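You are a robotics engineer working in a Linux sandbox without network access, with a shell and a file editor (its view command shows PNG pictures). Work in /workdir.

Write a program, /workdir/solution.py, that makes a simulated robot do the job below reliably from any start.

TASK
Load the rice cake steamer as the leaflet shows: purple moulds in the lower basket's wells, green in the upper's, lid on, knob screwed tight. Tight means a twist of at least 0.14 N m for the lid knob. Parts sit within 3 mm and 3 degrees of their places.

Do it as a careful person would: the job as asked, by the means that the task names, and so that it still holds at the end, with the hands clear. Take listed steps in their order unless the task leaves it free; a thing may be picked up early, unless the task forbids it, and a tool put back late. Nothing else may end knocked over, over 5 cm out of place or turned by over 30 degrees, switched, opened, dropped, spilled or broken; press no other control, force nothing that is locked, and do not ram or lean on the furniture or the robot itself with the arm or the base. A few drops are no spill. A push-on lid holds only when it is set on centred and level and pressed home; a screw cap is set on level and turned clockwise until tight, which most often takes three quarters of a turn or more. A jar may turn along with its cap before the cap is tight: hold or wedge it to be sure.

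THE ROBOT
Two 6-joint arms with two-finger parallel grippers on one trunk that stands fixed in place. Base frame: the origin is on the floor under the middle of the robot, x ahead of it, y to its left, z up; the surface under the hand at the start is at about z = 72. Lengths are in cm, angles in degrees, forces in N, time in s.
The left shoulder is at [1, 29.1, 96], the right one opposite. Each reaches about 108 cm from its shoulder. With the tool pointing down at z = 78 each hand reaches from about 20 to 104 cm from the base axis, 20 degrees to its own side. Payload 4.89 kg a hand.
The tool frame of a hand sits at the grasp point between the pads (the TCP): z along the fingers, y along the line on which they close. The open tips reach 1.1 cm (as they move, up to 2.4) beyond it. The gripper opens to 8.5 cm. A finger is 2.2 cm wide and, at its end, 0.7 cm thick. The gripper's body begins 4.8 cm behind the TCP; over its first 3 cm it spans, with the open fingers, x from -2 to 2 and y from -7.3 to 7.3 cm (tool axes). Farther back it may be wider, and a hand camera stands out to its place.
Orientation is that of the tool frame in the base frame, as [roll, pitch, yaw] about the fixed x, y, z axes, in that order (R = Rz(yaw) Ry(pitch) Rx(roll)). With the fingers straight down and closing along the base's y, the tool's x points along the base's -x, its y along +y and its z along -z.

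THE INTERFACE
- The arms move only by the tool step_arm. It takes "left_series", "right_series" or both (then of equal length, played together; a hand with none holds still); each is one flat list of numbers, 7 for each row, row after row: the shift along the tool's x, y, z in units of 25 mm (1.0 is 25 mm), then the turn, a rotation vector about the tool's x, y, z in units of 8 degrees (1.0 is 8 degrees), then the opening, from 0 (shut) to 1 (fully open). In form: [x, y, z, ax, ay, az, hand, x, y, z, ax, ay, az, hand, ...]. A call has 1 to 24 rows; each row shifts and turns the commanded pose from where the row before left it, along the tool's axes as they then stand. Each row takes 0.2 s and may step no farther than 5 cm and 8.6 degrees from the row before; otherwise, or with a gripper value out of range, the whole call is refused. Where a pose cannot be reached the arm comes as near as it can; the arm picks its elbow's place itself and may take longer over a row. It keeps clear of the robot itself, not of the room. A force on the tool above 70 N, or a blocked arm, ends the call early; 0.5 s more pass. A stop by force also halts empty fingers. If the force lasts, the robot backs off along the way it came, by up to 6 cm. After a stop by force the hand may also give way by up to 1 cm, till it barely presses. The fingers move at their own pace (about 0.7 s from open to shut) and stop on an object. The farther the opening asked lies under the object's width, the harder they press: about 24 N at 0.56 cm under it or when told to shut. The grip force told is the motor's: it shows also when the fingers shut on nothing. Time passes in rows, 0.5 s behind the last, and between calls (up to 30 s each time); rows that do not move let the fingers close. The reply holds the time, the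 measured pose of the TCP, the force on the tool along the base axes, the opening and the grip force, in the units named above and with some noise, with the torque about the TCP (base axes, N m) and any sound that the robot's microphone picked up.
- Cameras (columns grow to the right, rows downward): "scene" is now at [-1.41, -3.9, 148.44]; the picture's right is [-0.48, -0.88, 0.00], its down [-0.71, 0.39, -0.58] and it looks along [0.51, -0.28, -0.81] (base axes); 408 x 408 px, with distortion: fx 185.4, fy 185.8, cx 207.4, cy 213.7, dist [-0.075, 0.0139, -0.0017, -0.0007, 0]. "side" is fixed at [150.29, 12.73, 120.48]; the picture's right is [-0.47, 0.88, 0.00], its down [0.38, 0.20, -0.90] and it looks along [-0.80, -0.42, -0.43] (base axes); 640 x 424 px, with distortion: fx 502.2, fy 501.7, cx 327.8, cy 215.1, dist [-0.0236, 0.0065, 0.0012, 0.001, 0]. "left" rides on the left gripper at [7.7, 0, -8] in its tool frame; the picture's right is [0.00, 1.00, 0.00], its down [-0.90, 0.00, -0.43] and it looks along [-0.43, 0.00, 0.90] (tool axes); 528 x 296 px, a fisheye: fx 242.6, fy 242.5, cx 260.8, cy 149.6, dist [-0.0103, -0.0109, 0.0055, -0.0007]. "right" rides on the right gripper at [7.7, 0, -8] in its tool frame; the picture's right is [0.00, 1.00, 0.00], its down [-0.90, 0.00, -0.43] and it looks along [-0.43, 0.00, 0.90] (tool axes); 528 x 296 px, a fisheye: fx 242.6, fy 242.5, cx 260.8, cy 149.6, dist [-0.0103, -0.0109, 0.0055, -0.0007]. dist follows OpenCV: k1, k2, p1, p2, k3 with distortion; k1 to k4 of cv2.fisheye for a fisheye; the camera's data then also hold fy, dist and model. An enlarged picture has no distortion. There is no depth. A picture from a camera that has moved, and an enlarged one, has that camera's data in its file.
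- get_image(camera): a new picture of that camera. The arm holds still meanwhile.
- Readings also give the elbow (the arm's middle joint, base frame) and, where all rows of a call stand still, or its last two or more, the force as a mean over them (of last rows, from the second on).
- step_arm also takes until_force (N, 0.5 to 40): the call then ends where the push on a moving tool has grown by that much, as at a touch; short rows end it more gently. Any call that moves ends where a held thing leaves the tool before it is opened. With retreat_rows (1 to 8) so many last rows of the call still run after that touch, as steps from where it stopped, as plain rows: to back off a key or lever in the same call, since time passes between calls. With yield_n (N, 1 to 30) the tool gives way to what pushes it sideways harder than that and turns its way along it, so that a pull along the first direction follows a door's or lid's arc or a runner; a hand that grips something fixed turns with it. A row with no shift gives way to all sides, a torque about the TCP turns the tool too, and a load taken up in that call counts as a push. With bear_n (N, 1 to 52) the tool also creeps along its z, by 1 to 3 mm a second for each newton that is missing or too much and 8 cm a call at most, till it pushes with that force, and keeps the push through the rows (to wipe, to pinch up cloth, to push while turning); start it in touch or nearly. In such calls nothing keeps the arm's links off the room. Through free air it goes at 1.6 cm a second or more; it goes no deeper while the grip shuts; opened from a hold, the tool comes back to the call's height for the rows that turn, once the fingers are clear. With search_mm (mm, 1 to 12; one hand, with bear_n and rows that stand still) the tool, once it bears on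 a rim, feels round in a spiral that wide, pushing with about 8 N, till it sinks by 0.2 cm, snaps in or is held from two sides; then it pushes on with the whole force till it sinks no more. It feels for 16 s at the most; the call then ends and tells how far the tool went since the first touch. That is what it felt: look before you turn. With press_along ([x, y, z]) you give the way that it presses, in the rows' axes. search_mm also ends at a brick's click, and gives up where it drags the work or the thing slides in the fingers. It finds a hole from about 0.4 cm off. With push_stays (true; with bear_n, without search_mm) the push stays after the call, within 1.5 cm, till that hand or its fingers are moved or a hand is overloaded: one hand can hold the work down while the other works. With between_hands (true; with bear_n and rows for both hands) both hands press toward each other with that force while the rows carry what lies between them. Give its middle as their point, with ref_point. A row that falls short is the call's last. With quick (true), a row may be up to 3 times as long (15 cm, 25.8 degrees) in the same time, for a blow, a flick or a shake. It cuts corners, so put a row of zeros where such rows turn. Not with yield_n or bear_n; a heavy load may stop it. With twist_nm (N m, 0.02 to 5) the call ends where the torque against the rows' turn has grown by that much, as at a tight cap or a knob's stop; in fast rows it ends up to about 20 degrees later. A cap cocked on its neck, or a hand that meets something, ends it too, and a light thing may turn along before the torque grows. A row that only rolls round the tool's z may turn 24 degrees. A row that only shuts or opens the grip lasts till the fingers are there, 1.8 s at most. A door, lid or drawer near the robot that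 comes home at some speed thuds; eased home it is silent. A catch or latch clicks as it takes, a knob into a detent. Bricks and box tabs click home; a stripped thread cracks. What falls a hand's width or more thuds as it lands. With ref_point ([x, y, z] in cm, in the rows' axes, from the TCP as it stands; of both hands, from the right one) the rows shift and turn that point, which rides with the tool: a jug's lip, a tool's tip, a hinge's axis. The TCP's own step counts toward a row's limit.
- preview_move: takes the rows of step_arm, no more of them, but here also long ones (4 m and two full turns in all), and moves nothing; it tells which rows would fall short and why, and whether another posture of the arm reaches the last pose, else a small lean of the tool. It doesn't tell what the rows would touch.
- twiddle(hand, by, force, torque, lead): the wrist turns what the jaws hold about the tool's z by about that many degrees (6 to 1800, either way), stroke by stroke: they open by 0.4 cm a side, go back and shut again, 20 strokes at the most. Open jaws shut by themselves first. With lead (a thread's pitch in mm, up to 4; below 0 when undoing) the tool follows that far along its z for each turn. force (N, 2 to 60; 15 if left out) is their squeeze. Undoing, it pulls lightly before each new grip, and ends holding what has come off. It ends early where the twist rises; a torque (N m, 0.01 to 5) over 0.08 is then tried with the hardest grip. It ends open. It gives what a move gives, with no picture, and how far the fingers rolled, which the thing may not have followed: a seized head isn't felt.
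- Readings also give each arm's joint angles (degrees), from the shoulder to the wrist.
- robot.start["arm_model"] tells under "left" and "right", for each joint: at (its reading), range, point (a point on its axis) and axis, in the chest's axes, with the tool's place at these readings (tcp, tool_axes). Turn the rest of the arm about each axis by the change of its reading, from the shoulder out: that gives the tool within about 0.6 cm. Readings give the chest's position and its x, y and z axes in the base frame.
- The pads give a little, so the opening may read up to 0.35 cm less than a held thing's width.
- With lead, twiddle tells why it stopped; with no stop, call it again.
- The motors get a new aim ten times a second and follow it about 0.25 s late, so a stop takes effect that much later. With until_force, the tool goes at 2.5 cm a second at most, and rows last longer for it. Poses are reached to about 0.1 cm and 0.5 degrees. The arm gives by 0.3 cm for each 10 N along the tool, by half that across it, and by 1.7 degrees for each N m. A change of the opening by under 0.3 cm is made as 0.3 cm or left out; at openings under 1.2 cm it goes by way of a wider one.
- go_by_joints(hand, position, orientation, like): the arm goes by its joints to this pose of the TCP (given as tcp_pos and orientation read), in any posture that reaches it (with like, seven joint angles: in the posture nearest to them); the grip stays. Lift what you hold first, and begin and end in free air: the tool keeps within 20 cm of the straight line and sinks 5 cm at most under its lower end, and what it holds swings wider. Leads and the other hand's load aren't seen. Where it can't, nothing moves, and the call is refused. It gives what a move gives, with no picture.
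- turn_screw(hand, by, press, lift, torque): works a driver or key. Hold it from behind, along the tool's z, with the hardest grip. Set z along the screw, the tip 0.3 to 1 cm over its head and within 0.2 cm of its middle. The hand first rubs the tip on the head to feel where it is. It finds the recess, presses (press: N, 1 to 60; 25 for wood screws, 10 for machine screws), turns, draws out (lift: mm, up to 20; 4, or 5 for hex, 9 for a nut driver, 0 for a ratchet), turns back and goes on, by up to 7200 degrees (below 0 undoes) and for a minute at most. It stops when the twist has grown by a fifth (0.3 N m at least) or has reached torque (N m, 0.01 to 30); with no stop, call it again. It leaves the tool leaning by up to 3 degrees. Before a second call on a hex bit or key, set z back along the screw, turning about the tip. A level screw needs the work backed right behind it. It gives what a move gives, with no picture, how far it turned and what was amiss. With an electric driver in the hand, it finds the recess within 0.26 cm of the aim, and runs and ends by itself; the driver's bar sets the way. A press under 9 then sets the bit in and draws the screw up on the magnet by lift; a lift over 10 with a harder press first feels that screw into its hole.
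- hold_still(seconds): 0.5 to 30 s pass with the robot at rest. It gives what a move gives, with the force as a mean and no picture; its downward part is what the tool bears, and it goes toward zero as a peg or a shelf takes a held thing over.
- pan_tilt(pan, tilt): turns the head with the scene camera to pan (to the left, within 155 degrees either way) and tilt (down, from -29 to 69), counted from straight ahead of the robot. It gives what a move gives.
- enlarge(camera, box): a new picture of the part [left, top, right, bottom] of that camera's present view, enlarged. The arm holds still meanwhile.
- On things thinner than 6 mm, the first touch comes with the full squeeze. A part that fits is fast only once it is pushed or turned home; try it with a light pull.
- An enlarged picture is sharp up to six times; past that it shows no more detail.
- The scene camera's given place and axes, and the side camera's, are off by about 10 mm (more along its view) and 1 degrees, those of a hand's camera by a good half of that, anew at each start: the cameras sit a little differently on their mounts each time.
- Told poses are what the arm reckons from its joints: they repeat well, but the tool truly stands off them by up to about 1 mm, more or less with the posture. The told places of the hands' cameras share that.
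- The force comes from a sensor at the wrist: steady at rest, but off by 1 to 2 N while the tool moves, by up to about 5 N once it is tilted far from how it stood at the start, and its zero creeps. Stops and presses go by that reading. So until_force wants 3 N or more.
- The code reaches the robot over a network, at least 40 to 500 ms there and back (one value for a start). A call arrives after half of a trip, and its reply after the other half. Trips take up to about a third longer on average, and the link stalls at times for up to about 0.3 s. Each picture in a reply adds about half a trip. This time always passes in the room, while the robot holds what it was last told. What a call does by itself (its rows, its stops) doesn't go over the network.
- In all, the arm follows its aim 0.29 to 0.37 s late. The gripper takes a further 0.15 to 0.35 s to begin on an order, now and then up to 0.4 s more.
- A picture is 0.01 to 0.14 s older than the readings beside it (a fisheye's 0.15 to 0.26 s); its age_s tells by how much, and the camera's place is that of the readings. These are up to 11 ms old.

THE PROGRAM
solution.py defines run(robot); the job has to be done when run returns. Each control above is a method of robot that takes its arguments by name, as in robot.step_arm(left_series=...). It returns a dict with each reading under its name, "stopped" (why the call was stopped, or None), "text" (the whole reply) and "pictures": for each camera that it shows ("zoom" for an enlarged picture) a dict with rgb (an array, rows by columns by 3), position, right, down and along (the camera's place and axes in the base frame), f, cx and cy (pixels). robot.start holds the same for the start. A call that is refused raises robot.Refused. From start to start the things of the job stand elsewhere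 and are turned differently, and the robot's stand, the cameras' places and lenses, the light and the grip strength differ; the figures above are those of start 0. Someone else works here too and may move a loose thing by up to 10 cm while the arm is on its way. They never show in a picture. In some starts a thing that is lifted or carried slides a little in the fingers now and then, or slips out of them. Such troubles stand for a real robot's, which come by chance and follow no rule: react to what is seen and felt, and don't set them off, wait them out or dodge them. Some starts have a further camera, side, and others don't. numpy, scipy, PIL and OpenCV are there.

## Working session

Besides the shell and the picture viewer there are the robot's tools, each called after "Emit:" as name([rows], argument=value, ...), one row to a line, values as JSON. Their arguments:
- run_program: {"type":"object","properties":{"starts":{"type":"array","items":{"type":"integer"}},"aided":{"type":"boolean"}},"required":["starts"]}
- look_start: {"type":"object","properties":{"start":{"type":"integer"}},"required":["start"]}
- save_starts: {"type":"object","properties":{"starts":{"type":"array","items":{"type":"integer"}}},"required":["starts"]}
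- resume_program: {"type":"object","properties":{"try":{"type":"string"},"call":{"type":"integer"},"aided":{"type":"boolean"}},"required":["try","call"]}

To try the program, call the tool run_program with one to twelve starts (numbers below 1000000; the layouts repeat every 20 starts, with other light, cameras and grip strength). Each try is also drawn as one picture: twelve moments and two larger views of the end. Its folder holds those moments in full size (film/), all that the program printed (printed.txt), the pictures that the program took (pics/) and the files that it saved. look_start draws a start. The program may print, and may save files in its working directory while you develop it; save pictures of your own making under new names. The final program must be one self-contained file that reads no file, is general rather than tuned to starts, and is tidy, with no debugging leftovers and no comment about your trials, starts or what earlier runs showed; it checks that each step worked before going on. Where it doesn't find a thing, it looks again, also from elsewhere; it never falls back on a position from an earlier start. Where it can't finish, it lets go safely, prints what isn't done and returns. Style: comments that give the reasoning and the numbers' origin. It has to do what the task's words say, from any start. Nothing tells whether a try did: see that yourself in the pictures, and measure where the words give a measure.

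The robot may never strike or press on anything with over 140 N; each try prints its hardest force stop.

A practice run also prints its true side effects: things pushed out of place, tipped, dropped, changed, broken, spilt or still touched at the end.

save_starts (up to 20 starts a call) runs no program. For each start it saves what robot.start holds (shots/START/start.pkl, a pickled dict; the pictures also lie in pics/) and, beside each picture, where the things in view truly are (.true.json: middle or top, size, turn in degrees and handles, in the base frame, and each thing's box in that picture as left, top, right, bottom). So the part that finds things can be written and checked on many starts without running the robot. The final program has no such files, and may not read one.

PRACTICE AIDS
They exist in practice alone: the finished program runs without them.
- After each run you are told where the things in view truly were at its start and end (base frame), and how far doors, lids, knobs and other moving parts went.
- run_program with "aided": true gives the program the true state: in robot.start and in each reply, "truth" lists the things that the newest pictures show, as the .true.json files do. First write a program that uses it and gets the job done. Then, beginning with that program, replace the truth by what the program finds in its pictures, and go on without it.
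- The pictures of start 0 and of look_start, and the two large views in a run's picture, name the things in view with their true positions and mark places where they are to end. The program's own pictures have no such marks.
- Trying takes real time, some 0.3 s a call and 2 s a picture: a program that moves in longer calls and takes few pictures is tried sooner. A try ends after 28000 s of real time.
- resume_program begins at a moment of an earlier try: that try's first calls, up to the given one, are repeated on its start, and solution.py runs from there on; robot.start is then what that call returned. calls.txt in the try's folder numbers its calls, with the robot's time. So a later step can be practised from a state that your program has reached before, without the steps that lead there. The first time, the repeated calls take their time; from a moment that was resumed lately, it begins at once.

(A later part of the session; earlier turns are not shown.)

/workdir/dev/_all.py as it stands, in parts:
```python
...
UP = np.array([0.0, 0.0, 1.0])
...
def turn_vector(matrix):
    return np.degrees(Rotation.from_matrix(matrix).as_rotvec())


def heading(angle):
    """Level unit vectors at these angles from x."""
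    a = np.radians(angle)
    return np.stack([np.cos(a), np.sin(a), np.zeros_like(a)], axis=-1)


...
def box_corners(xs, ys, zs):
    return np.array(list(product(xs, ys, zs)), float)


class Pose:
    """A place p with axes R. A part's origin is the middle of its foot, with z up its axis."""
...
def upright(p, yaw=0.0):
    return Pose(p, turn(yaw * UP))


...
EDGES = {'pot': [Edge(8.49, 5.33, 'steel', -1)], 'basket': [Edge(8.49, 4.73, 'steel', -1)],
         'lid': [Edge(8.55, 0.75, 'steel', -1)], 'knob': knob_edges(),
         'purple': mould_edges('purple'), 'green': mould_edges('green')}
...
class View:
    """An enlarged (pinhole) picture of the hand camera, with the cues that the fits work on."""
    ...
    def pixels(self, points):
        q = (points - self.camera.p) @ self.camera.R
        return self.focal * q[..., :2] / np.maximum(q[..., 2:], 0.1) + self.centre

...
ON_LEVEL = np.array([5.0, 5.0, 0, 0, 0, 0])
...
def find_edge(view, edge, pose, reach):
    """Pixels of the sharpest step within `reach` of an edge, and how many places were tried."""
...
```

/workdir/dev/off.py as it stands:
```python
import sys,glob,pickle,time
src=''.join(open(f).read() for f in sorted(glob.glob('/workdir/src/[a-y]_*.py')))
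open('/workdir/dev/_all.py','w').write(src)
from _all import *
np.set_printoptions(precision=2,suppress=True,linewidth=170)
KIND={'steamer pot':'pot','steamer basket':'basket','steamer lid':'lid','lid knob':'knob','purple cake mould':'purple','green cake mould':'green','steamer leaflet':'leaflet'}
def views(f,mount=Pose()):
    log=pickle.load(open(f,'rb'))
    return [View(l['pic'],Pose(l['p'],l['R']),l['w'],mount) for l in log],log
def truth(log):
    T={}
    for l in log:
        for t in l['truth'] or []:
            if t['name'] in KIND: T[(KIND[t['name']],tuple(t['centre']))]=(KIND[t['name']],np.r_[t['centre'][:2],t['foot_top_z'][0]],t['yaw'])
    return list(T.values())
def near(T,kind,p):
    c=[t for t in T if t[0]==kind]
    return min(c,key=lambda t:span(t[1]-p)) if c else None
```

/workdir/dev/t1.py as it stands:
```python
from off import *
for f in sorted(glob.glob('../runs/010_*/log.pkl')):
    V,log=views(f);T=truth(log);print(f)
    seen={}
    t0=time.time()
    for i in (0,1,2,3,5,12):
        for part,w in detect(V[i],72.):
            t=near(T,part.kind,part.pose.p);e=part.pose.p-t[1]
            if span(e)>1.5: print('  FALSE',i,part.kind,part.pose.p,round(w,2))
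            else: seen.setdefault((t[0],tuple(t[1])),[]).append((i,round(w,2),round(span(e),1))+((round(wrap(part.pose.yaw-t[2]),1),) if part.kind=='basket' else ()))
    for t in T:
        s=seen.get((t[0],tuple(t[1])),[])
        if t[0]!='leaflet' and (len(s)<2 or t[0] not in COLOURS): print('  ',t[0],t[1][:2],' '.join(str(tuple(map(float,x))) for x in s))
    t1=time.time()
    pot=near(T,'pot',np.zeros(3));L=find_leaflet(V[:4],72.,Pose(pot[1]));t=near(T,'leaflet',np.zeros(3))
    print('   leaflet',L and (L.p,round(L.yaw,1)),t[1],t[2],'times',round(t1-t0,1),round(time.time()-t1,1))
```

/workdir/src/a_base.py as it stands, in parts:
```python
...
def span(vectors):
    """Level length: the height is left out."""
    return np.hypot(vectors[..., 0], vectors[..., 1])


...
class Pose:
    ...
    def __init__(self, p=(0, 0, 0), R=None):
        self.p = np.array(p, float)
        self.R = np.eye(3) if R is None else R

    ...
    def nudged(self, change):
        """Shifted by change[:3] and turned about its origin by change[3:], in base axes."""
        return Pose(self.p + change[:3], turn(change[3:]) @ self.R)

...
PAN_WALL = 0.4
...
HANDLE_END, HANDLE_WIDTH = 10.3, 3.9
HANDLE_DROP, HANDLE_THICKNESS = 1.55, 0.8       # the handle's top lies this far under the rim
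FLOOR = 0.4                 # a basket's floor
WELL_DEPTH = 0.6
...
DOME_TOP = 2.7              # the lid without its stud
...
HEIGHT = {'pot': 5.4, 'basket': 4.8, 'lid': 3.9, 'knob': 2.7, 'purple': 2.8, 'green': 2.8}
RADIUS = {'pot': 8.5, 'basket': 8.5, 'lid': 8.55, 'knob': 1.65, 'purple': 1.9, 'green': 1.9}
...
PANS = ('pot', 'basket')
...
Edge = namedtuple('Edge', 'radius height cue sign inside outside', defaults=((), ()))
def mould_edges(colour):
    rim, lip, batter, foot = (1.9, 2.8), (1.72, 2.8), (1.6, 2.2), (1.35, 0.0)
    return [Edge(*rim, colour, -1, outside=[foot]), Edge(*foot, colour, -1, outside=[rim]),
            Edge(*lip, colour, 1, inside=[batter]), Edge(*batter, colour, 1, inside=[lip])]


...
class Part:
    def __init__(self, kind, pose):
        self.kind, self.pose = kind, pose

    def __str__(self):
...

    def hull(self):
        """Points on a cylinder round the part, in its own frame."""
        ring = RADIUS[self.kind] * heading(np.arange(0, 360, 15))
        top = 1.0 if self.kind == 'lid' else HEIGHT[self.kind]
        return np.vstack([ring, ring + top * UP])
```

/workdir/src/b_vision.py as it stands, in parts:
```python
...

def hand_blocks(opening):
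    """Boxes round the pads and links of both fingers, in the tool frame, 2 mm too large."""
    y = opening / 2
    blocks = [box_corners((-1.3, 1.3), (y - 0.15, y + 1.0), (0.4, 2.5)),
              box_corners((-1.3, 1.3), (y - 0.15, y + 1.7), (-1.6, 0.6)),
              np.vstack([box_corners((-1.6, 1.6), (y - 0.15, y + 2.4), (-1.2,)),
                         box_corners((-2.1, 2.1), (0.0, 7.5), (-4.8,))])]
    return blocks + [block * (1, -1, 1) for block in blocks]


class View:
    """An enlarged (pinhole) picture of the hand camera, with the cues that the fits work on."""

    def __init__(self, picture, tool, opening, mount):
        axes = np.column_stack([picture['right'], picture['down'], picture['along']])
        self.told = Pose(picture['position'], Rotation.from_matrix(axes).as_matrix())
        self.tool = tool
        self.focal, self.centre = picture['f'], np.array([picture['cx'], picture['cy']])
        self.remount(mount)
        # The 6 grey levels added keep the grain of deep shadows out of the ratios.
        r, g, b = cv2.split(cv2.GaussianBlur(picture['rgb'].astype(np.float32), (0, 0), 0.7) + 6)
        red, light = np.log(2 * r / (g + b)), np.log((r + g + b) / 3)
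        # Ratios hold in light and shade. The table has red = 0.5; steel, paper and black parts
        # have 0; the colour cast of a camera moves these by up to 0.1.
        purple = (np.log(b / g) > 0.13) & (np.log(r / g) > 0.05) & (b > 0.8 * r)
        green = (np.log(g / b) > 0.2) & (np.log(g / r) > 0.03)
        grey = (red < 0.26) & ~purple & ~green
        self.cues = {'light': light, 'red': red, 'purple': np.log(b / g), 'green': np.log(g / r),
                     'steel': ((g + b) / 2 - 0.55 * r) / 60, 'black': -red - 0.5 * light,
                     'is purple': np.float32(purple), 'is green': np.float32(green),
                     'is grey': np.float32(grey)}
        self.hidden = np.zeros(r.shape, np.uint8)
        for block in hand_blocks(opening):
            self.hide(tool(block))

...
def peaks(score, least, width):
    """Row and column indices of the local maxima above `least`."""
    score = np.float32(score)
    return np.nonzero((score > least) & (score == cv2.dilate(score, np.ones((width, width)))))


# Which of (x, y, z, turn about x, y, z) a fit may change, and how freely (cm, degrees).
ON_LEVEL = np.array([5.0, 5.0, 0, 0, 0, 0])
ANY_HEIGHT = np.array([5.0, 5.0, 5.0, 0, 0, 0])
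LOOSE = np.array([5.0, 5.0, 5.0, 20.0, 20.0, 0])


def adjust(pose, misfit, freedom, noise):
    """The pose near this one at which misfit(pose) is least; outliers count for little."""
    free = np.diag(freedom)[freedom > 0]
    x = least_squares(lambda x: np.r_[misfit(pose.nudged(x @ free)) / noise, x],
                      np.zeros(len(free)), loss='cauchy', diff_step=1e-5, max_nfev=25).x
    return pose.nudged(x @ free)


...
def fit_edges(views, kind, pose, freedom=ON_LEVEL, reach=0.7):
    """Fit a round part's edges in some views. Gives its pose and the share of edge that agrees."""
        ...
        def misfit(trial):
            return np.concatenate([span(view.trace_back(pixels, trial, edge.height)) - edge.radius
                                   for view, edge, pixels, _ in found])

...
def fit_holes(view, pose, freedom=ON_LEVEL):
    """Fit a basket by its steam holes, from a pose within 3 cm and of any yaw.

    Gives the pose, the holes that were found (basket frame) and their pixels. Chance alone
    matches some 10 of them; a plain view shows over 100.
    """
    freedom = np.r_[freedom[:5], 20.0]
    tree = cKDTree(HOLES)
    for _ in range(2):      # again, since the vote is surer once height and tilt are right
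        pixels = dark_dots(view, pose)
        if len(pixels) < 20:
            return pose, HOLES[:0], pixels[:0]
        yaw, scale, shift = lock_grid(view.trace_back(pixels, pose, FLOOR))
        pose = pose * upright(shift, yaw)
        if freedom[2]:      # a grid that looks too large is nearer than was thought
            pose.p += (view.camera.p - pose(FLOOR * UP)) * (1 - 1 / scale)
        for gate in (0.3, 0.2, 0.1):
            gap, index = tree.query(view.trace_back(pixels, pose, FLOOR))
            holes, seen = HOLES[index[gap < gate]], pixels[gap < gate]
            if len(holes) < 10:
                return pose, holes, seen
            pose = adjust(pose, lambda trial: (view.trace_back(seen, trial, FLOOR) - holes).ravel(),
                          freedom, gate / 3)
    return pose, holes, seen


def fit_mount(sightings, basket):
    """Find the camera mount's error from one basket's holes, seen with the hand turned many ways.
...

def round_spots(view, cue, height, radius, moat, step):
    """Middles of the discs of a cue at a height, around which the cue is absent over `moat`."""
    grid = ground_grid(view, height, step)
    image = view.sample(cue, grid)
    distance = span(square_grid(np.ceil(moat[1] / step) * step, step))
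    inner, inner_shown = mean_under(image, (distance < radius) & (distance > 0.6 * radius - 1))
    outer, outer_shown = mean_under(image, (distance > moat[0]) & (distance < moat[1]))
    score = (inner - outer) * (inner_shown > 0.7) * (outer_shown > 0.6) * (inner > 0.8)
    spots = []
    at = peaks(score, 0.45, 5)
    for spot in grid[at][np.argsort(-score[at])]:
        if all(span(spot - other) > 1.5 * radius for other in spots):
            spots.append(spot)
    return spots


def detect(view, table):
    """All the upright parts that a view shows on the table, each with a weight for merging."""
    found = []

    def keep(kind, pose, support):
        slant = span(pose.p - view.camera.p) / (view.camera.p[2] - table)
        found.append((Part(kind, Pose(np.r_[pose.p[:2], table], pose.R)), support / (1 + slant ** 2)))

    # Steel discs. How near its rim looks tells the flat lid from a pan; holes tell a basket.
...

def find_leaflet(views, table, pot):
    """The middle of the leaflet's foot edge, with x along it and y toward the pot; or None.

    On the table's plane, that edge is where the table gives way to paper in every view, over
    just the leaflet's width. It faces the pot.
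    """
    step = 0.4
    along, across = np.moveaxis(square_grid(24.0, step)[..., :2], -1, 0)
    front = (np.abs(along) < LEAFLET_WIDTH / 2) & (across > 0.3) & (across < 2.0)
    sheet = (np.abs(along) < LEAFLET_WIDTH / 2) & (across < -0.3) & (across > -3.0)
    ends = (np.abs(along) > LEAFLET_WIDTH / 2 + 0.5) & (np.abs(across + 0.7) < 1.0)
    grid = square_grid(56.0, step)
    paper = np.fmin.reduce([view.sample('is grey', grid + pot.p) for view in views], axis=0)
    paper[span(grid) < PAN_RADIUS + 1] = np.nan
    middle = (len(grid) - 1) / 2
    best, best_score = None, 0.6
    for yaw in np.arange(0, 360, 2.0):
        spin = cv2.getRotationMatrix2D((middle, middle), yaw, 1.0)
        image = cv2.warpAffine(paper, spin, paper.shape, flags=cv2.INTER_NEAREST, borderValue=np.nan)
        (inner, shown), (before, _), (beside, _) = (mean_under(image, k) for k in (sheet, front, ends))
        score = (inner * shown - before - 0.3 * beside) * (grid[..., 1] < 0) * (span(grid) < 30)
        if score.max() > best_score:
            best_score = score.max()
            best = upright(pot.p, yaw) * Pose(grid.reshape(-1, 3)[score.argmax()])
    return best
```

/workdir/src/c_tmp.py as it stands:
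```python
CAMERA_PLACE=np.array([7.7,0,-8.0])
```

View /workdir/m.png

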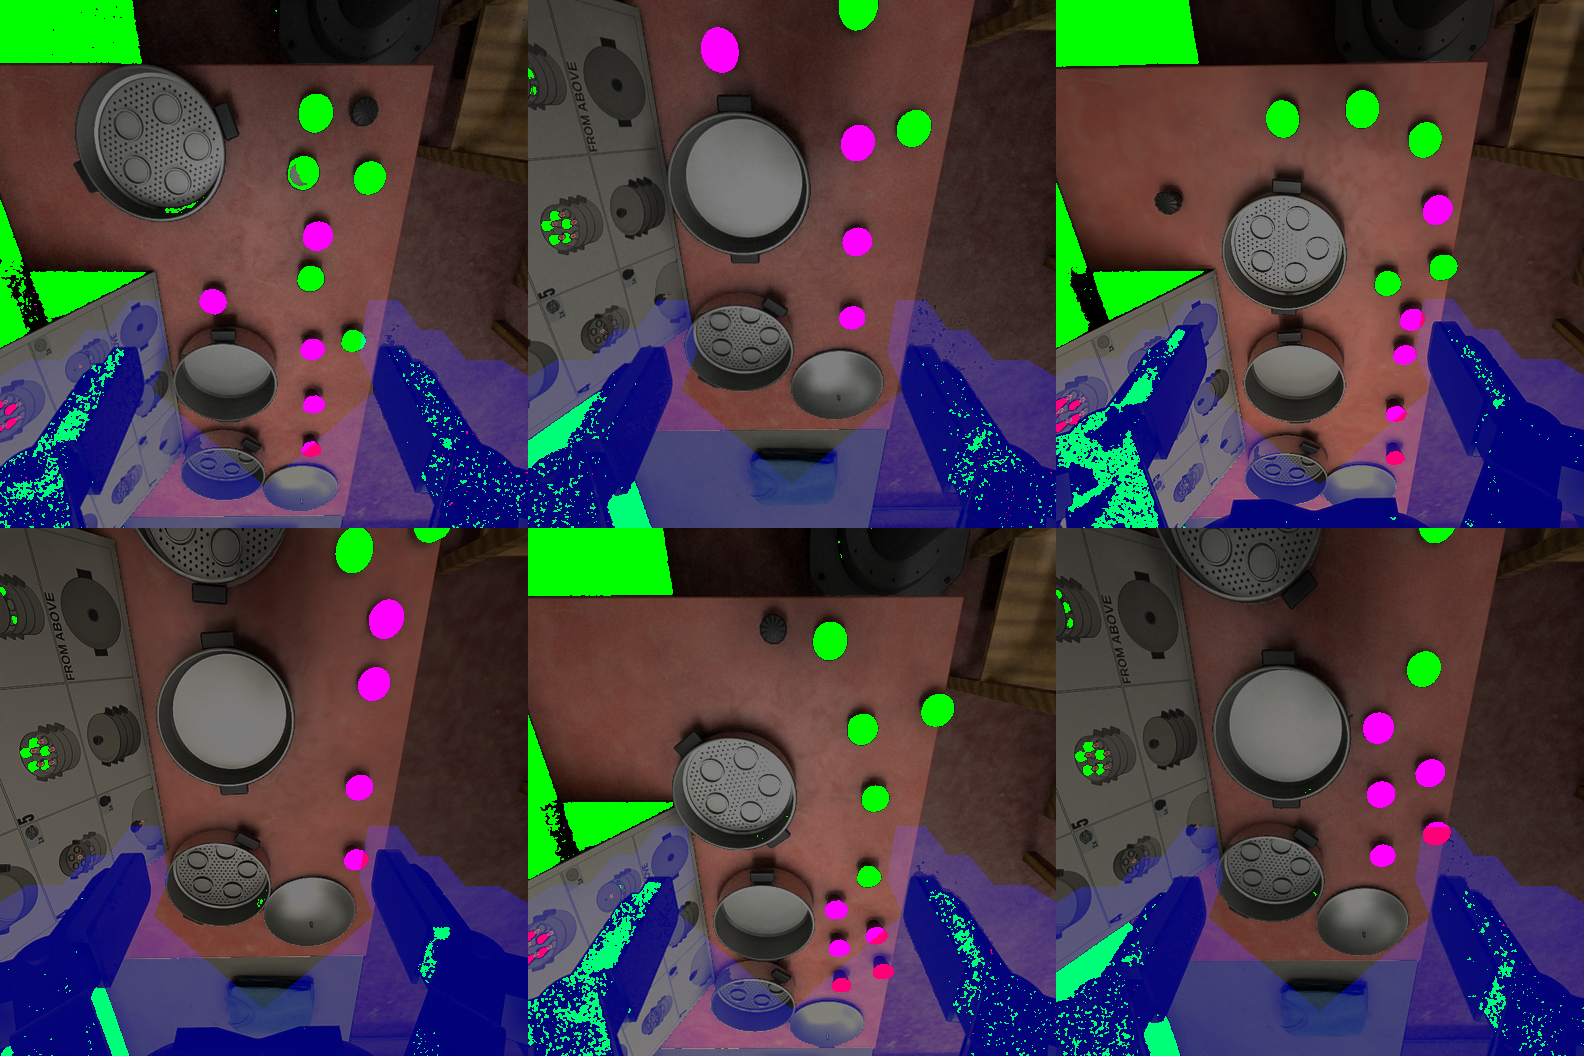

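```bash
cd /workdir/src; python3 - <<'E'
s=open('b_vision.py').read()
a=s.index('def hand_blocks');b=s.index('class View')
s=s[:a]+'''def hand_blocks(opening):
    """Hulls round the pads and links of both fingers, in the tool frame, 2 mm too large."""
    y = opening / 2
    tip = 2.55 if opening < 6 else 1.9      # the fingers draw back as they open wide
    knuckle = box_corners((-1.5, 1.5), (y + 0.2, y + 2.0), (tip - 3.7,))
    elbow = box_corners((-2.1, 2.1), (0.6 * y, 0.6 * y + 4.0), (tip - 7.0,))
    blocks = [box_corners((-1.3, 1.3), (y - 0.15, y + 0.95), (tip - 2.2, tip)),
              box_corners((-1.3, 1.3), (y - 0.15, y + 1.6), (tip - 4.1, tip - 1.9)),
              np.vstack([knuckle, elbow]),
              np.vstack([elbow, box_corners((-2.1, 2.1), (0.5, 5.0), (-8.0,))])]
    return blocks + [block * (1, -1, 1) for block in blocks]


'''+s[b:]
open('b_vision.py','w').write(s)
E
cd ../dev; cat > t3.py <<'E'
from off import *
V,log=views('../runs/004_start0/log.pkl');V3,l3=views('../runs/003_start0/log.pkl')
b=upright([47.6,-35.7,72],0);S=[]
for v in V[:7]+[V[11],V3[11],V3[17]]:
    t0=time.time();p,h,px=fit_holes(v,b,LOOSE);print(v.tool.p,p.p,round(p.yaw,2),round(p.tilt,2),len(h),round(time.time()-t0,2))
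    if len(h)>40:S.append((v,h,px));last=p
m,pose,worst=fit_mount(S,last);print(m.p,turn_vector(m.R),pose.p,pose.yaw,worst)
pickle.dump((m.p,m.R),open('m0.pkl','wb'))
for v,h,px in S:
    p,h,px=fit_holes(v,b,LOOSE);q,s=fit_edges([v],'basket',pose,ANY_HEIGHT);print(p.p-pose.p,round(p.yaw,2),round(p.tilt,2),len(h),'rim',q.p-pose.p,round(s,2))
ims=[]
for r in ('005','006'):
    V,log=views(f'../runs/{r}_start0/log.pkl',m)
    for i,(v,l) in enumerate(zip(V,log)) if 0 else []: pass
E
python3 t3.py; python3 - <<'E'
import pickle
for r in ('005','006'):
    log=pickle.load(open(f'/workdir/runs/{r}_start0/log.pkl','rb'))
    for i,l in enumerate(log): print(r,i,l['p'],l['w'],l['box'],l['pic']['rgb'].shape,l['truth'] is not None)
E
```

```text
[ 47.63 -35.67  90.87] [ 46.97 -35.31  72.39] -145.02 0.39 171 0.19
[ 47.61 -35.66 104.77] [ 46.88 -35.27  72.47] -145.0 0.53 163 0.16
[ 47.69 -35.79  90.76] [ 47.87 -34.96  72.4 ] -144.89 0.49 174 0.19
[ 47.6  -35.73  90.8 ] [ 48.36 -35.62  72.4 ] -144.92 0.6 180 0.19
[ 47.57 -35.72  96.77] [ 47.06 -35.31  72.6 ] -145.13 0.4 164 0.16
[ 47.6  -35.66  90.77] [ 47.15 -36.26  72.39] -145.03 0.53 175 0.2
[ 47.58 -35.67  92.87] [ 48.04 -36.31  72.39] -145.05 0.51 177 0.19
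[ 47.57 -19.96  94.36] [ 48.07 -34.87  72.14] -144.91 0.32 141 0.16
[ 51.13 -35.71  92.51] [ 47.18 -35.32  72.6 ] -145.06 0.38 178 0.2
[ 47.64 -31.76  92.27] [ 48.02 -34.99  72.39] -144.95 0.44 181 0.2
[-0.55 -0.27  0.33] [ 0.25 -0.34  0.11] [ 47.64 -35.67  72.07] -145.07946410475265 0.0364911681114546
[-0.01  0.01 -0.  ] -145.13 0.24 171 rim [-0.02  0.04 -0.06] 1.0
[-0.01 -0.01  0.08] -145.11 0.34 163 rim [ 0.02  0.03 -0.08] 0.99
[ 0. -0.  0.] -145.0 0.14 174 rim [ 0.01  0.02 -0.05] 0.85
[-0.02  0.02  0.  ] -145.03 0.19 180 rim [-0.01  0.03 -0.06] 0.81
[-0.02 -0.03  0.04] -145.15 0.21 164 rim [ 0.03  0.04 -0.16] 0.79
[-0.03  0.   -0.01] -145.15 0.22 176 rim [-0.02  0.02 -0.08] 0.83
[ 0.    0.02 -0.  ] -145.16 0.15 177 rim [ 0.02  0.03 -0.1 ] 0.78
[0.03 0.04 0.04] -145.1 0.12 141 rim [0.04 0.13 0.07] 0.9
[ 0.02 -0.01 -0.03] -145.05 0.24 178 rim [ 0.02 -0.01 -0.03] 1.0
[0.02 0.02 0.02] -145.06 0.08 181 rim [0.02 0.05 0.03] 0.94
005 0 [ 87.61 -35.17  76.34] 2.65 [113, 0, 409, 296] (528, 528, 3) True
005 1 [ 87.63 -35.26  79.9 ] 0.4 None (296, 528, 3) True
005 2 [ 87.63 -35.26  79.9 ] 0.4 [0, 0, 528, 296] (528, 528, 3) True
005 3 [ 87.63 -35.26  79.9 ] 0.4 [100, 70, 440, 330] (422, 640, 3) True
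005 4 [ 65.04 -37.42  82.41] 0.4 None (296, 528, 3) True
005 5 [ 65.04 -37.42  82.41] 0.4 [250, 150, 380, 270] (422, 640, 3) True
005 6 [ 71.97 -32.76  95.03] 8.48 [113, 0, 409, 296] (528, 528, 3) True
005 7 [ 61.24 -17.7   87.97] 3.8 [181, 150, 341, 296] (528, 528, 3) True
005 8 [ 71.99 -37.26  82.6 ] 3.8 [181, 150, 341, 296] (528, 528, 3) True
005 9 [ 70.8  -12.06  88.01] 3.8 [181, 150, 341, 296] (528, 528, 3) True
005 10 [ 76.39 -34.15  82.58] 3.8 [181, 150, 341, 296] (528, 528, 3) True
005 11 [ 54.27 -18.29  87.97] 3.8 [181, 150, 341, 296] (528, 528, 3) True
005 12 [ 74.72 -29.02  82.65] 3.8 [181, 150, 341, 296] (528, 528, 3) True
005 13 [ 71.95 -32.64  95.  ] 8.53 [113, 0, 409, 296] (528, 528, 3) True
006 0 [106.19 -18.7   87.27] 2.04 [113, 0, 409, 296] (528, 528, 3) True
006 1 [106.17 -18.68  79.8 ] 2.04 [113, 0, 409, 296] (528, 528, 3) True
006 2 [106.16 -18.7   77.43] 2.04 [221, 190, 301, 270] (528, 528, 3) True
006 3 [106.17 -18.69  80.42] 0.57 None (296, 528, 3) True
006 4 [106.17 -18.69  80.42] 0.57 [180, 270, 380, 420] (422, 640, 3) True
006 5 [ 71.07 -32.91  86.23] 0.57 None (296, 528, 3) True
006 6 [ 72.11 -32.71 100.  ] 8.53 [113, 0, 409, 296] (528, 528, 3) True
006 7 [ 72.11 -32.71 100.  ] 8.53 [221, 100, 301, 180] (528, 528, 3) True
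006 8 [ 43.68 -53.09  82.09] 4.64 [211, 90, 311, 190] (528, 528, 3) True
006 9 [ 43.67 -53.09  94.99] 3.19 [181, 150, 341, 296] (528, 528, 3) True
006 10 [ 72.09 -32.62  88.91] 3.19 [181, 130, 341, 276] (528, 528, 3) True
006 11 [ 72.07 -32.62  88.21] 3.19 [181, 130, 341, 276] (528, 528, 3) True
006 12 [ 72.07 -32.62  88.21] 3.19 [270, 140, 360, 230] (422, 640, 3) True
006 13 [ 72.21 -32.51  88.82] 0.0 [181, 130, 341, 276] (528, 528, 3) True
006 14 [ 72.21 -32.51  88.82] 0.0 [270, 140, 360, 230] (422, 640, 3) True
```

```bash
cd /workdir/dev; cat >> off.py <<'E'
def draw(v,rgb,kind=None,pose=None,holes=None,gain=1.3):
    im=cv2.convertScaleAbs(rgb,alpha=gain);e=cv2.morphologyEx(v.hidden,cv2.MORPH_GRADIENT,np.ones((2,2)))>0;im[e]=(0,120,255)
    if kind:
        for ed in EDGES[kind]:
            px,n=find_edge(v,ed,pose,.2)
            for q in px: cv2.circle(im,tuple(np.int32(q*16)),24,(255,255,0),-1,cv2.LINE_AA,4)
            P=v.pixels(pose(ed.radius*heading(np.arange(0,360,3.))+ed.height*UP));cv2.polylines(im,[np.int32(P*16)],True,(255,0,0),1,cv2.LINE_AA,4)
    if holes is not None:
        for q in holes: cv2.circle(im,tuple(np.int32(q*16)),40,(0,255,255),1,cv2.LINE_AA,4)
    return im
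def sheet(ims,cols,name='../m.png',w=480):
    ims=[cv2.resize(i,(w,w),interpolation=cv2.INTER_AREA) for i in ims];ims+=[ims[0]*0]*(-len(ims)%cols)
    cv2.imwrite(name,np.vstack([np.hstack(ims[i:i+cols]) for i in range(0,len(ims),cols)])[:,:,::-1])
E
cat > t4.py <<'E'
from off import *
m=Pose(*pickle.load(open('m0.pkl','rb')))
def get(r,i):
    l=pickle.load(open(f'../runs/{r}_start0/log.pkl','rb'))[i];return View(l['pic'],Pose(l['p'],l['R']),l['w'],m),l
ims=[]
def one(r,i,kind,guess,free):
    v,l=get(r,i);t=near(truth([l]),kind,guess if guess is not None else l['p'])
    p0=upright(t[1]+[.3,-.2,0.1*(free[2]>0)])
    if kind=='basket':
        p,h,px=fit_holes(v,p0,free);s=len(h);ims.append(draw(v,l['pic']['rgb'],kind,p,px))
    else:
        p,s=fit_edges([v],kind,p0,free);ims.append(draw(v,l['pic']['rgb'],kind,p))
    print(r,i,kind,'err',p.p-t[1],'tilt',round(p.tilt,1),'yaw',round(p.yaw,1),t[2],'sup',round(s,2))
one('005',0,'basket',None,LOOSE);one('005',13,'basket',np.array([72,-32.7,0]),LOOSE)
for i in (7,8,10,12): one('005',i,'purple',None,LOOSE)
one('006',0,'lid',None,ANY_HEIGHT);one('006',1,'lid',None,ANY_HEIGHT);one('006',6,'lid',None,LOOSE)
one('006',8,'knob',None,ON_LEVEL);one('006',9,'knob',None,LOOSE);one('006',10,'knob',None,LOOSE)
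sheet(ims,4)
E
python3 t4.py
```

```text
005 0 basket err [-0.03  0.1   0.01] tilt 0.1 yaw 146.1 146.0 sup 67
005 13 basket err [0.01 0.1  0.07] tilt 0.3 yaw 179.0 179.0 sup 150
005 7 purple err [0.08 0.12 0.1 ] tilt 3.2 yaw 0.0 -157.0 sup 0.73
005 8 purple err [ 0.64  0.06 -0.27] tilt 9.7 yaw 0.2 -158.0 sup 0.54
005 10 purple err [ 0.72 -0.02 -0.42] tilt 8.7 yaw 0.2 -74.0 sup 0.63
005 12 purple err [ 0.94  0.06 -0.53] tilt 12.8 yaw 0.2 -86.0 sup 0.56
006 0 lid err [0.04 0.17 0.08] tilt 0.0 yaw 0.0 176.0 sup 1.0
006 1 lid err [-0.02  0.1   0.06] tilt 0.0 yaw 0.0 176.0 sup 1.0
006 6 lid err [0.01 0.1  0.12] tilt 0.5 yaw -0.0 177.0 sup 0.97
006 8 knob err [0.08 0.08 0.  ] tilt 0.0 yaw 0.0 131.0 sup 0.86
006 9 knob err [-5.13 -0.53  9.83] tilt 27.8 yaw -3.0 132.0 sup 0.0
006 10 knob err [-0.14  0.09  0.11] tilt 1.6 yaw -0.0 132.0 sup 1.0
```

View /workdir/m.png

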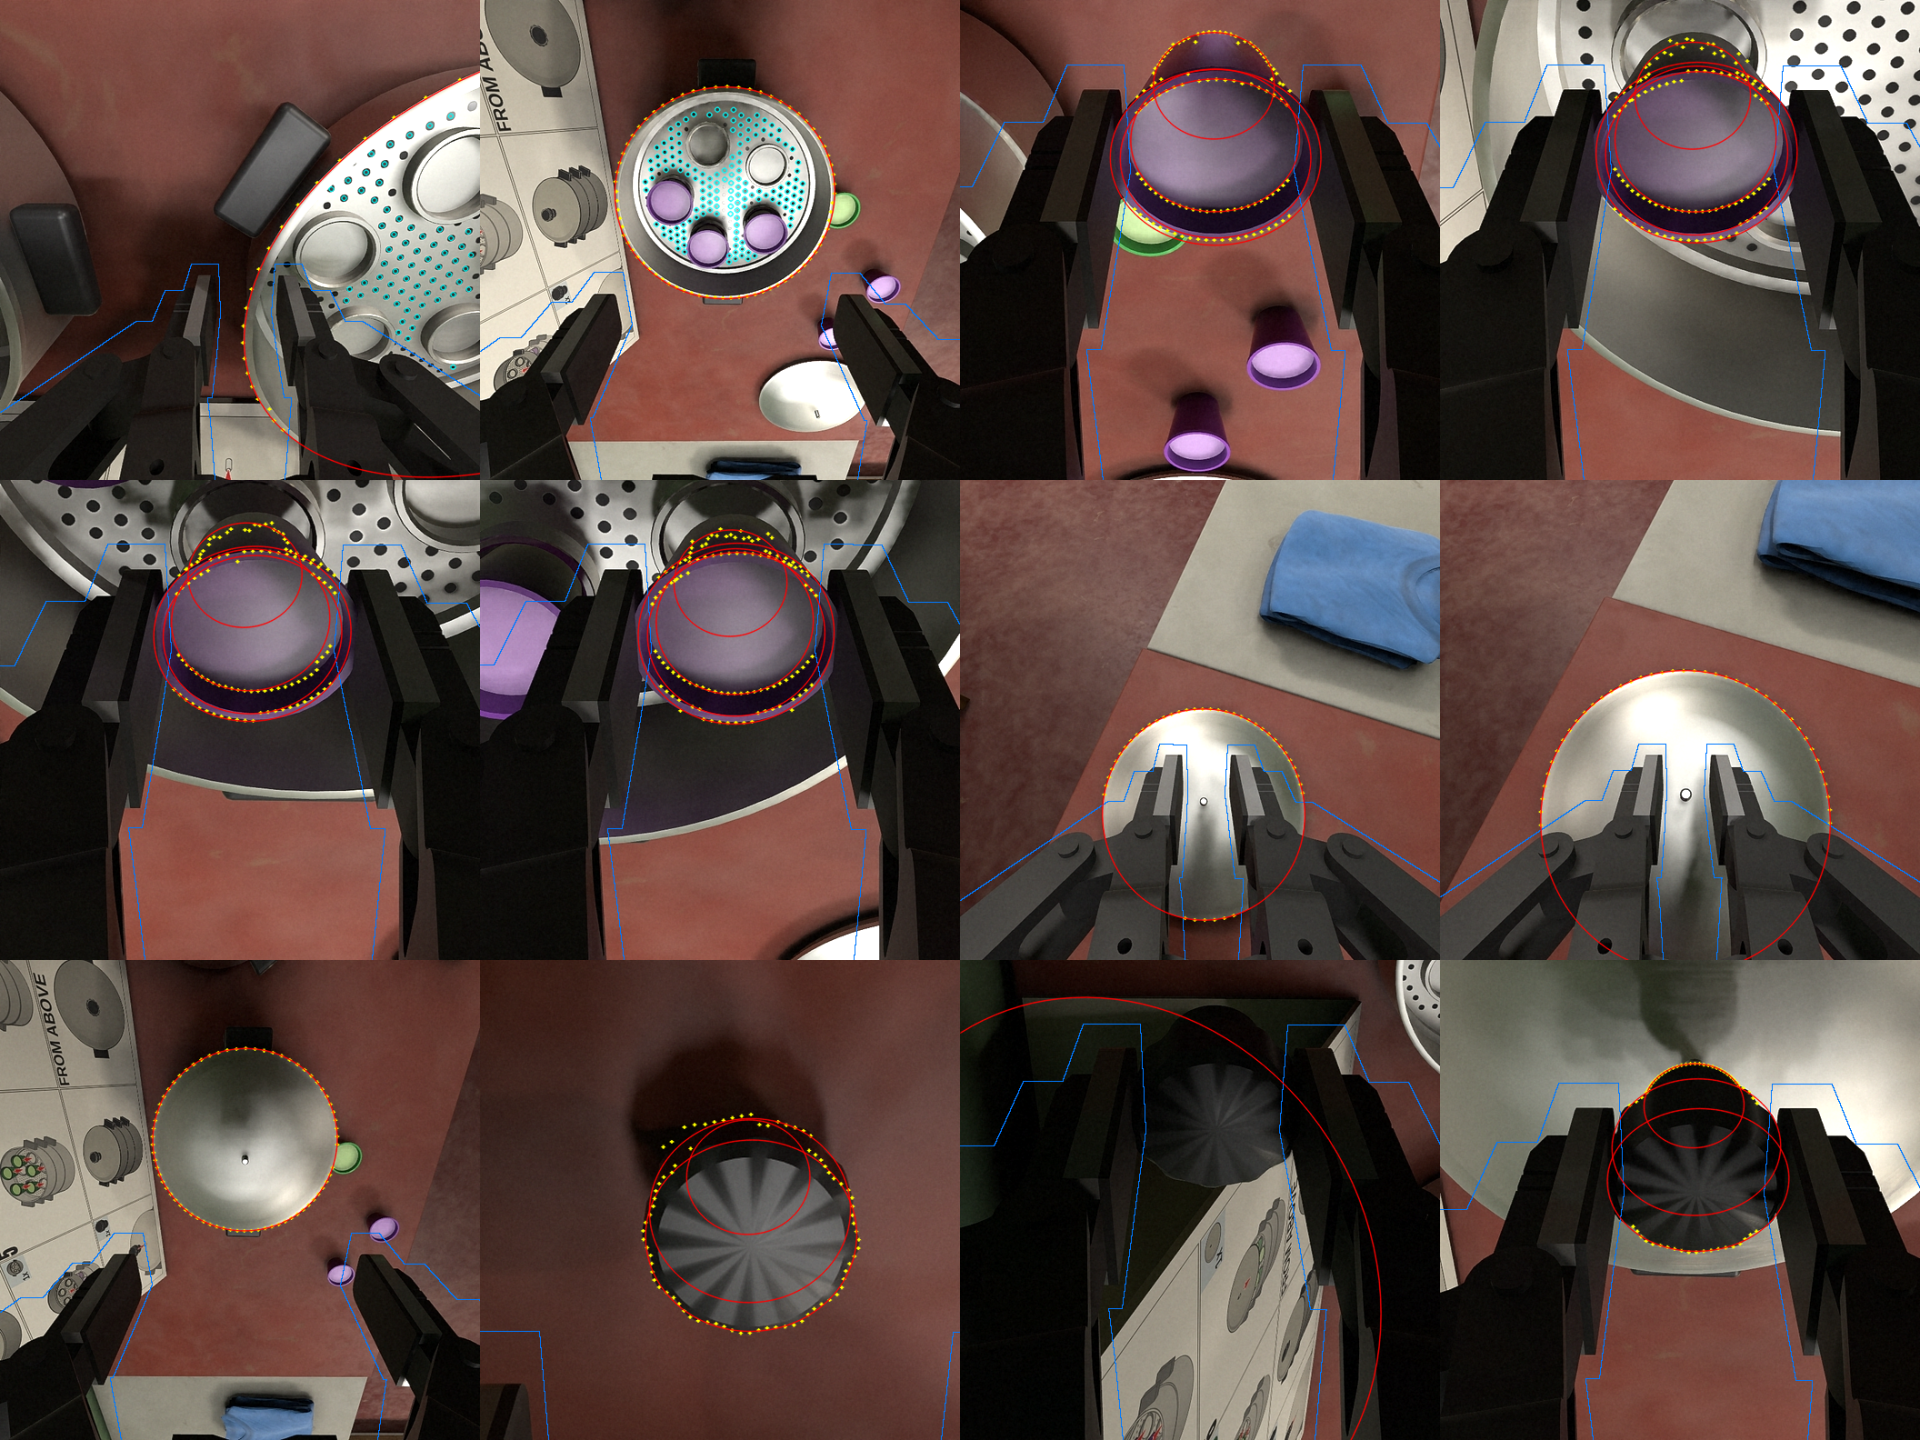

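```bash
cd /workdir/src; rm c_tmp.py; python3 - <<'E'
s=open('a_base.py').read()
s=s.replace('''    return [Edge(*rim, colour, -1, outside=[foot]), Edge(*foot, colour, -1, outside=[rim]),
            Edge(*lip, colour, 1, inside=[batter]), Edge(*batter, colour, 1, inside=[lip])]''',
'''    return [Edge(*rim, colour, -1, outside=[foot]), Edge(*foot, 'dark ' + colour, -1, outside=[rim]),
            Edge(*lip, 'dark ' + colour, 1, inside=[batter]),
            Edge(*batter, 'dark ' + colour, 1, inside=[lip])]''')
s=s.replace('''    def __init__(self, kind, pose):
        self.kind, self.pose = kind, pose
''','''    def __init__(self, kind, pose, weight=0.0):
        self.kind, self.pose = kind, pose
        self.weight = weight        # how good the sighting was that the pose comes from
''')
a=s.index('    def hull(self)')
s=s[:a]+'''    def hull(self):
        """Points on a cylinder round the part, in its own frame."""
        ring = RADIUS[self.kind] * heading(np.arange(0, 360, 15))
        top = 1.0 if self.kind == 'lid' else HEIGHT[self.kind]
        points = [ring, ring + top * UP, ring * 0.65, ring[::2] * 0.3, [HEIGHT[self.kind] * UP]]
        if self.kind in PANS:
            under = top - HANDLE_DROP - HANDLE_THICKNESS
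            points.append(box_corners((-HANDLE_END, HANDLE_END), (-2, 0, 2), (under, under + 1)))
        return np.vstack(points)

    def solids(self):
        """The part as upright rings: rows of (x, y, inner radius, outer radius, bottom, top)."""
        radius, height = RADIUS[self.kind], HEIGHT[self.kind]
        rings = [(0, 0, 0, radius, 0, height)]
        if self.kind == 'lid':
            rings = [(0, 0, 0, radius, 0, 1.5), (0, 0, 0, 6.5, 0, DOME_TOP), (0, 0, 0, 0.3, 0, height)]
        elif self.kind in PANS:
            rings = [(0, 0, radius - PAN_WALL, radius, 0, height), (0, 0, 0, radius, 0, FLOOR + WELL_DEPTH)]
            rings += [(x, y, 0, 1.2, 0, height - HANDLE_DROP)
                      for x in (-9.3, 9.3) for y in (-1.1, 1.1)]
        rings = np.array(rings, float)
        rings[:, :2] = self.pose(rings[:, :3] * (1, 1, 0))[:, :2]
        rings[:, 4:] += self.pose.p[2]
        return rings
'''
open('a_base.py','w').write(s)

s=open('b_vision.py').read()
s=s.replace('''def hand_blocks(opening):''','''CAMERA_PLACE = np.array([7.7, 0.0, -8.0])       # in the tool frame, from the robot's description


def hand_blocks(opening):''')
s=s.replace("(b > 0.8 * r)","(b > 0.8 * r)")
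s=s.replace('''                     'is purple': np.float32(purple),''','''                     'dark purple': np.log(b / g) - light, 'dark green': np.log(g / r) - light,
                     'is thing': np.float32(grey | purple | green), 'is purple': np.float32(purple),''')
s=s.replace('''ON_LEVEL = np.array([5.0, 5.0, 0, 0, 0, 0])
ANY_HEIGHT = np.array([5.0, 5.0, 5.0, 0, 0, 0])
LOOSE = np.array([5.0, 5.0, 5.0, 20.0, 20.0, 0])
''','''ON_LEVEL = np.diag([5.0, 5.0, 0, 0, 0, 0])[:2]
ANY_HEIGHT = np.diag([5.0, 5.0, 5.0, 0, 0, 0])[:3]
LOOSE = np.diag([5.0, 5.0, 5.0, 20.0, 20.0, 0])[:5]
''')
s=s.replace('''# Which of (x, y, z, turn about x, y, z) a fit may change, and how freely (cm, degrees).''','''# The ways in which a fit may move a pose, as rows of (shift, turn) of a size to be expected.''')
s=s.replace('''    free = np.diag(freedom)[freedom > 0]
    x = least_squares(lambda x: np.r_[misfit(pose.nudged(x @ free)) / noise, x],
                      np.zeros(len(free)), loss='cauchy', diff_step=1e-5, max_nfev=25).x
    return pose.nudged(x @ free)''','''    x = least_squares(lambda x: np.r_[misfit(pose.nudged(x @ freedom)) / noise, x],
                      np.zeros(len(freedom)), loss='cauchy', max_nfev=25).x
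    return pose.nudged(x @ freedom)''')
s=s.replace("    freedom = np.r_[freedom[:5], 20.0]\n","    freedom = np.vstack([freedom, np.r_[0, 0, 0, 20 * UP]])\n")
s=s.replace("if freedom[2]: ","if freedom[:, 2].any(): ")
s=s.replace('''def round_spots(view, cue, height, radius, moat, step):''','''def round_spots(view, cue, height, radius, moat, step, least):''')
s=s.replace("at = peaks(score, 0.45, 5)","at = peaks(cv2.GaussianBlur(score, (0, 0), 1.5), least, 5)")
a=s.index('def detect(');b=s.index('def find_leaflet')
s=s[:a]+'''def find_discs(view, rim_height):
    """Middles of the rims of pans or lids at about this height, each with its edge's support."""
    found = []
    rim = EDGES['pot'][0].height * UP
    for spot in round_spots(view, 'is thing', rim_height, 8.3, (8.8, 9.6), 0.3, 0.4):
        pose, support = fit_edges([view], 'pot', Pose(spot - rim), ANY_HEIGHT, 1.2)
        if support > 0.6 and abs(pose(rim)[2] - rim_height) < 2.0:
            found.append((pose(rim), support))
    return found


def detect(view, table):
    """All the upright parts that a view shows on the table. Plumb sightings weigh most."""
    found = []

    def keep(kind, place, support, yaw=0.0):
        slant = span(place - view.camera.p) / (view.camera.p[2] - table)
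        found.append(Part(kind, upright(np.r_[place[:2], table], yaw), support / (1 + slant ** 2)))

    # How near its rim looks tells the flat lid from a pan; steam holes tell a basket from the pot.
    for place, support in find_discs(view, table + EDGES['lid'][0].height):
        keep('lid', place, support)
    for place, support in find_discs(view, table + 5.0):
        basket, holes, _ = fit_holes(view, Pose(place - EDGES['basket'][0].height * UP), ANY_HEIGHT)
        if len(holes) >= 30:
            keep('basket', basket.p, support + len(holes) / 100, basket.yaw)
        else:
            keep('pot', place, support)
    # A mould or the knob is a spot of its colour and size with none of that colour around it.
    for kind, cue in (('purple', 'is purple'), ('green', 'is green'), ('knob', 'is grey')):
        radius, height = RADIUS[kind], HEIGHT[kind] - 0.4
        moat = (radius + 0.5, radius + 1.2)
        for spot in round_spots(view, cue, table + height, radius - 0.3, moat, 0.2, 0.7):
            pose, support = fit_edges([view], kind, Pose(spot - height * UP))
            if support > (0.6 if kind == 'knob' else 0.3):
                keep(kind, pose.p, support)
    return found


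'''+s[b:]
open('b_vision.py','w').write(s)
E
cd ../dev; sed -i 's/(free\[2\]>0)/(len(free)>2)/' t4.py; python3 t4.py | sed -n 3,6p; sed -i 's/for part,w in detect(V\[i\],72.):/for part in detect(V[i],72.):\n            w=part.weight/; s/(len(s)<2 or t\[0\] not in COLOURS)/len(s)<2/' t1.py; python3 t1.py; df -h /workdir | tail -1
```

```text
005 7 purple err [ 0.14  0.1  -0.  ] tilt 5.9 yaw 0.2 -157.0 sup 0.7
005 8 purple err [0.12 0.07 0.17] tilt 6.4 yaw -0.1 -158.0 sup 0.65
005 10 purple err [0.11 0.17 0.18] tilt 6.2 yaw 0.3 -74.0 sup 0.54
005 12 purple err [0.14 0.11 0.12] tilt 6.6 yaw 0.0 -86.0 sup 0.61
../runs/010_start1/log.pkl
  FALSE 1 lid [ 48.61 -31.91  72.  ] 0.66
   green [ 29.9 -16.9] (0.0, 0.48, 0.7)
   green [ 30.1 -31. ] (0.0, 0.56, 0.5)
   leaflet (array([ 72. , -43.9,  72. ]), np.float64(0.0)) [ 72.  -53.8  72. ] -180.0 times 2.9 3.9
../runs/010_start14/log.pkl
   basket [ 33.3 -40.7] (0.0, 2.57, 0.5, -0.4)
   green [ 29.4 -21.4] (0.0, 0.6, 0.5)
   knob [ 29.1 -15.6] (0.0, 0.85, 0.5)
   leaflet (array([ 73.4, -45.2,  72. ]), np.float64(0.0)) [ 72.  -53.8  72. ] -180.0 times 2.6 3.9
../runs/010_start16/log.pkl
   green [ 29.2 -22.6] (0.0, 0.72, 0.4)
   leaflet (array([ 73. , -44.5,  72. ]), np.float64(0.0)) [ 72.  -53.8  72. ] -180.0 times 2.7 3.8
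../runs/010_start19/log.pkl
   green [ 29.  -23.4] (0.0, 0.66, 0.7)
   knob [ 27.7 -30. ] (0.0, 1.0, 0.7)
   leaflet (array([ 74.4, -44.7,  72. ]), np.float64(0.0)) [ 72.  -53.8  72. ] -180.0 times 3.0 4.0
../runs/010_start6/log.pkl
   green [ 28.7 -12.9] (0.0, 0.57, 0.4)
   knob [ 29.8 -27.6] (0.0, 1.0, 0.2)
   leaflet (array([ 73.6, -45.1,  72. ]), np.float64(0.0)) [ 72.5 -54.2  72. ] 179.0 times 3.2 4.0
../runs/010_start8/log.pkl
   green [ 26.5 -17.9] (0.0, 0.51, 1.1)
   green [ 26.4 -32.4] (0.0, 0.62, 1.1)
   green [ 27.5 -10.4] (0.0, 0.58, 0.7)
   knob [ 29.2 -25.2] (0.0, 1.0, 0.9)
   leaflet (array([ 72.4, -45.5,  72. ]), np.float64(0.0)) [ 72.  -53.9  72. ] -180.0 times 2.9 4.1
/dev/vda        252G  1.7G   80G   3% /
```

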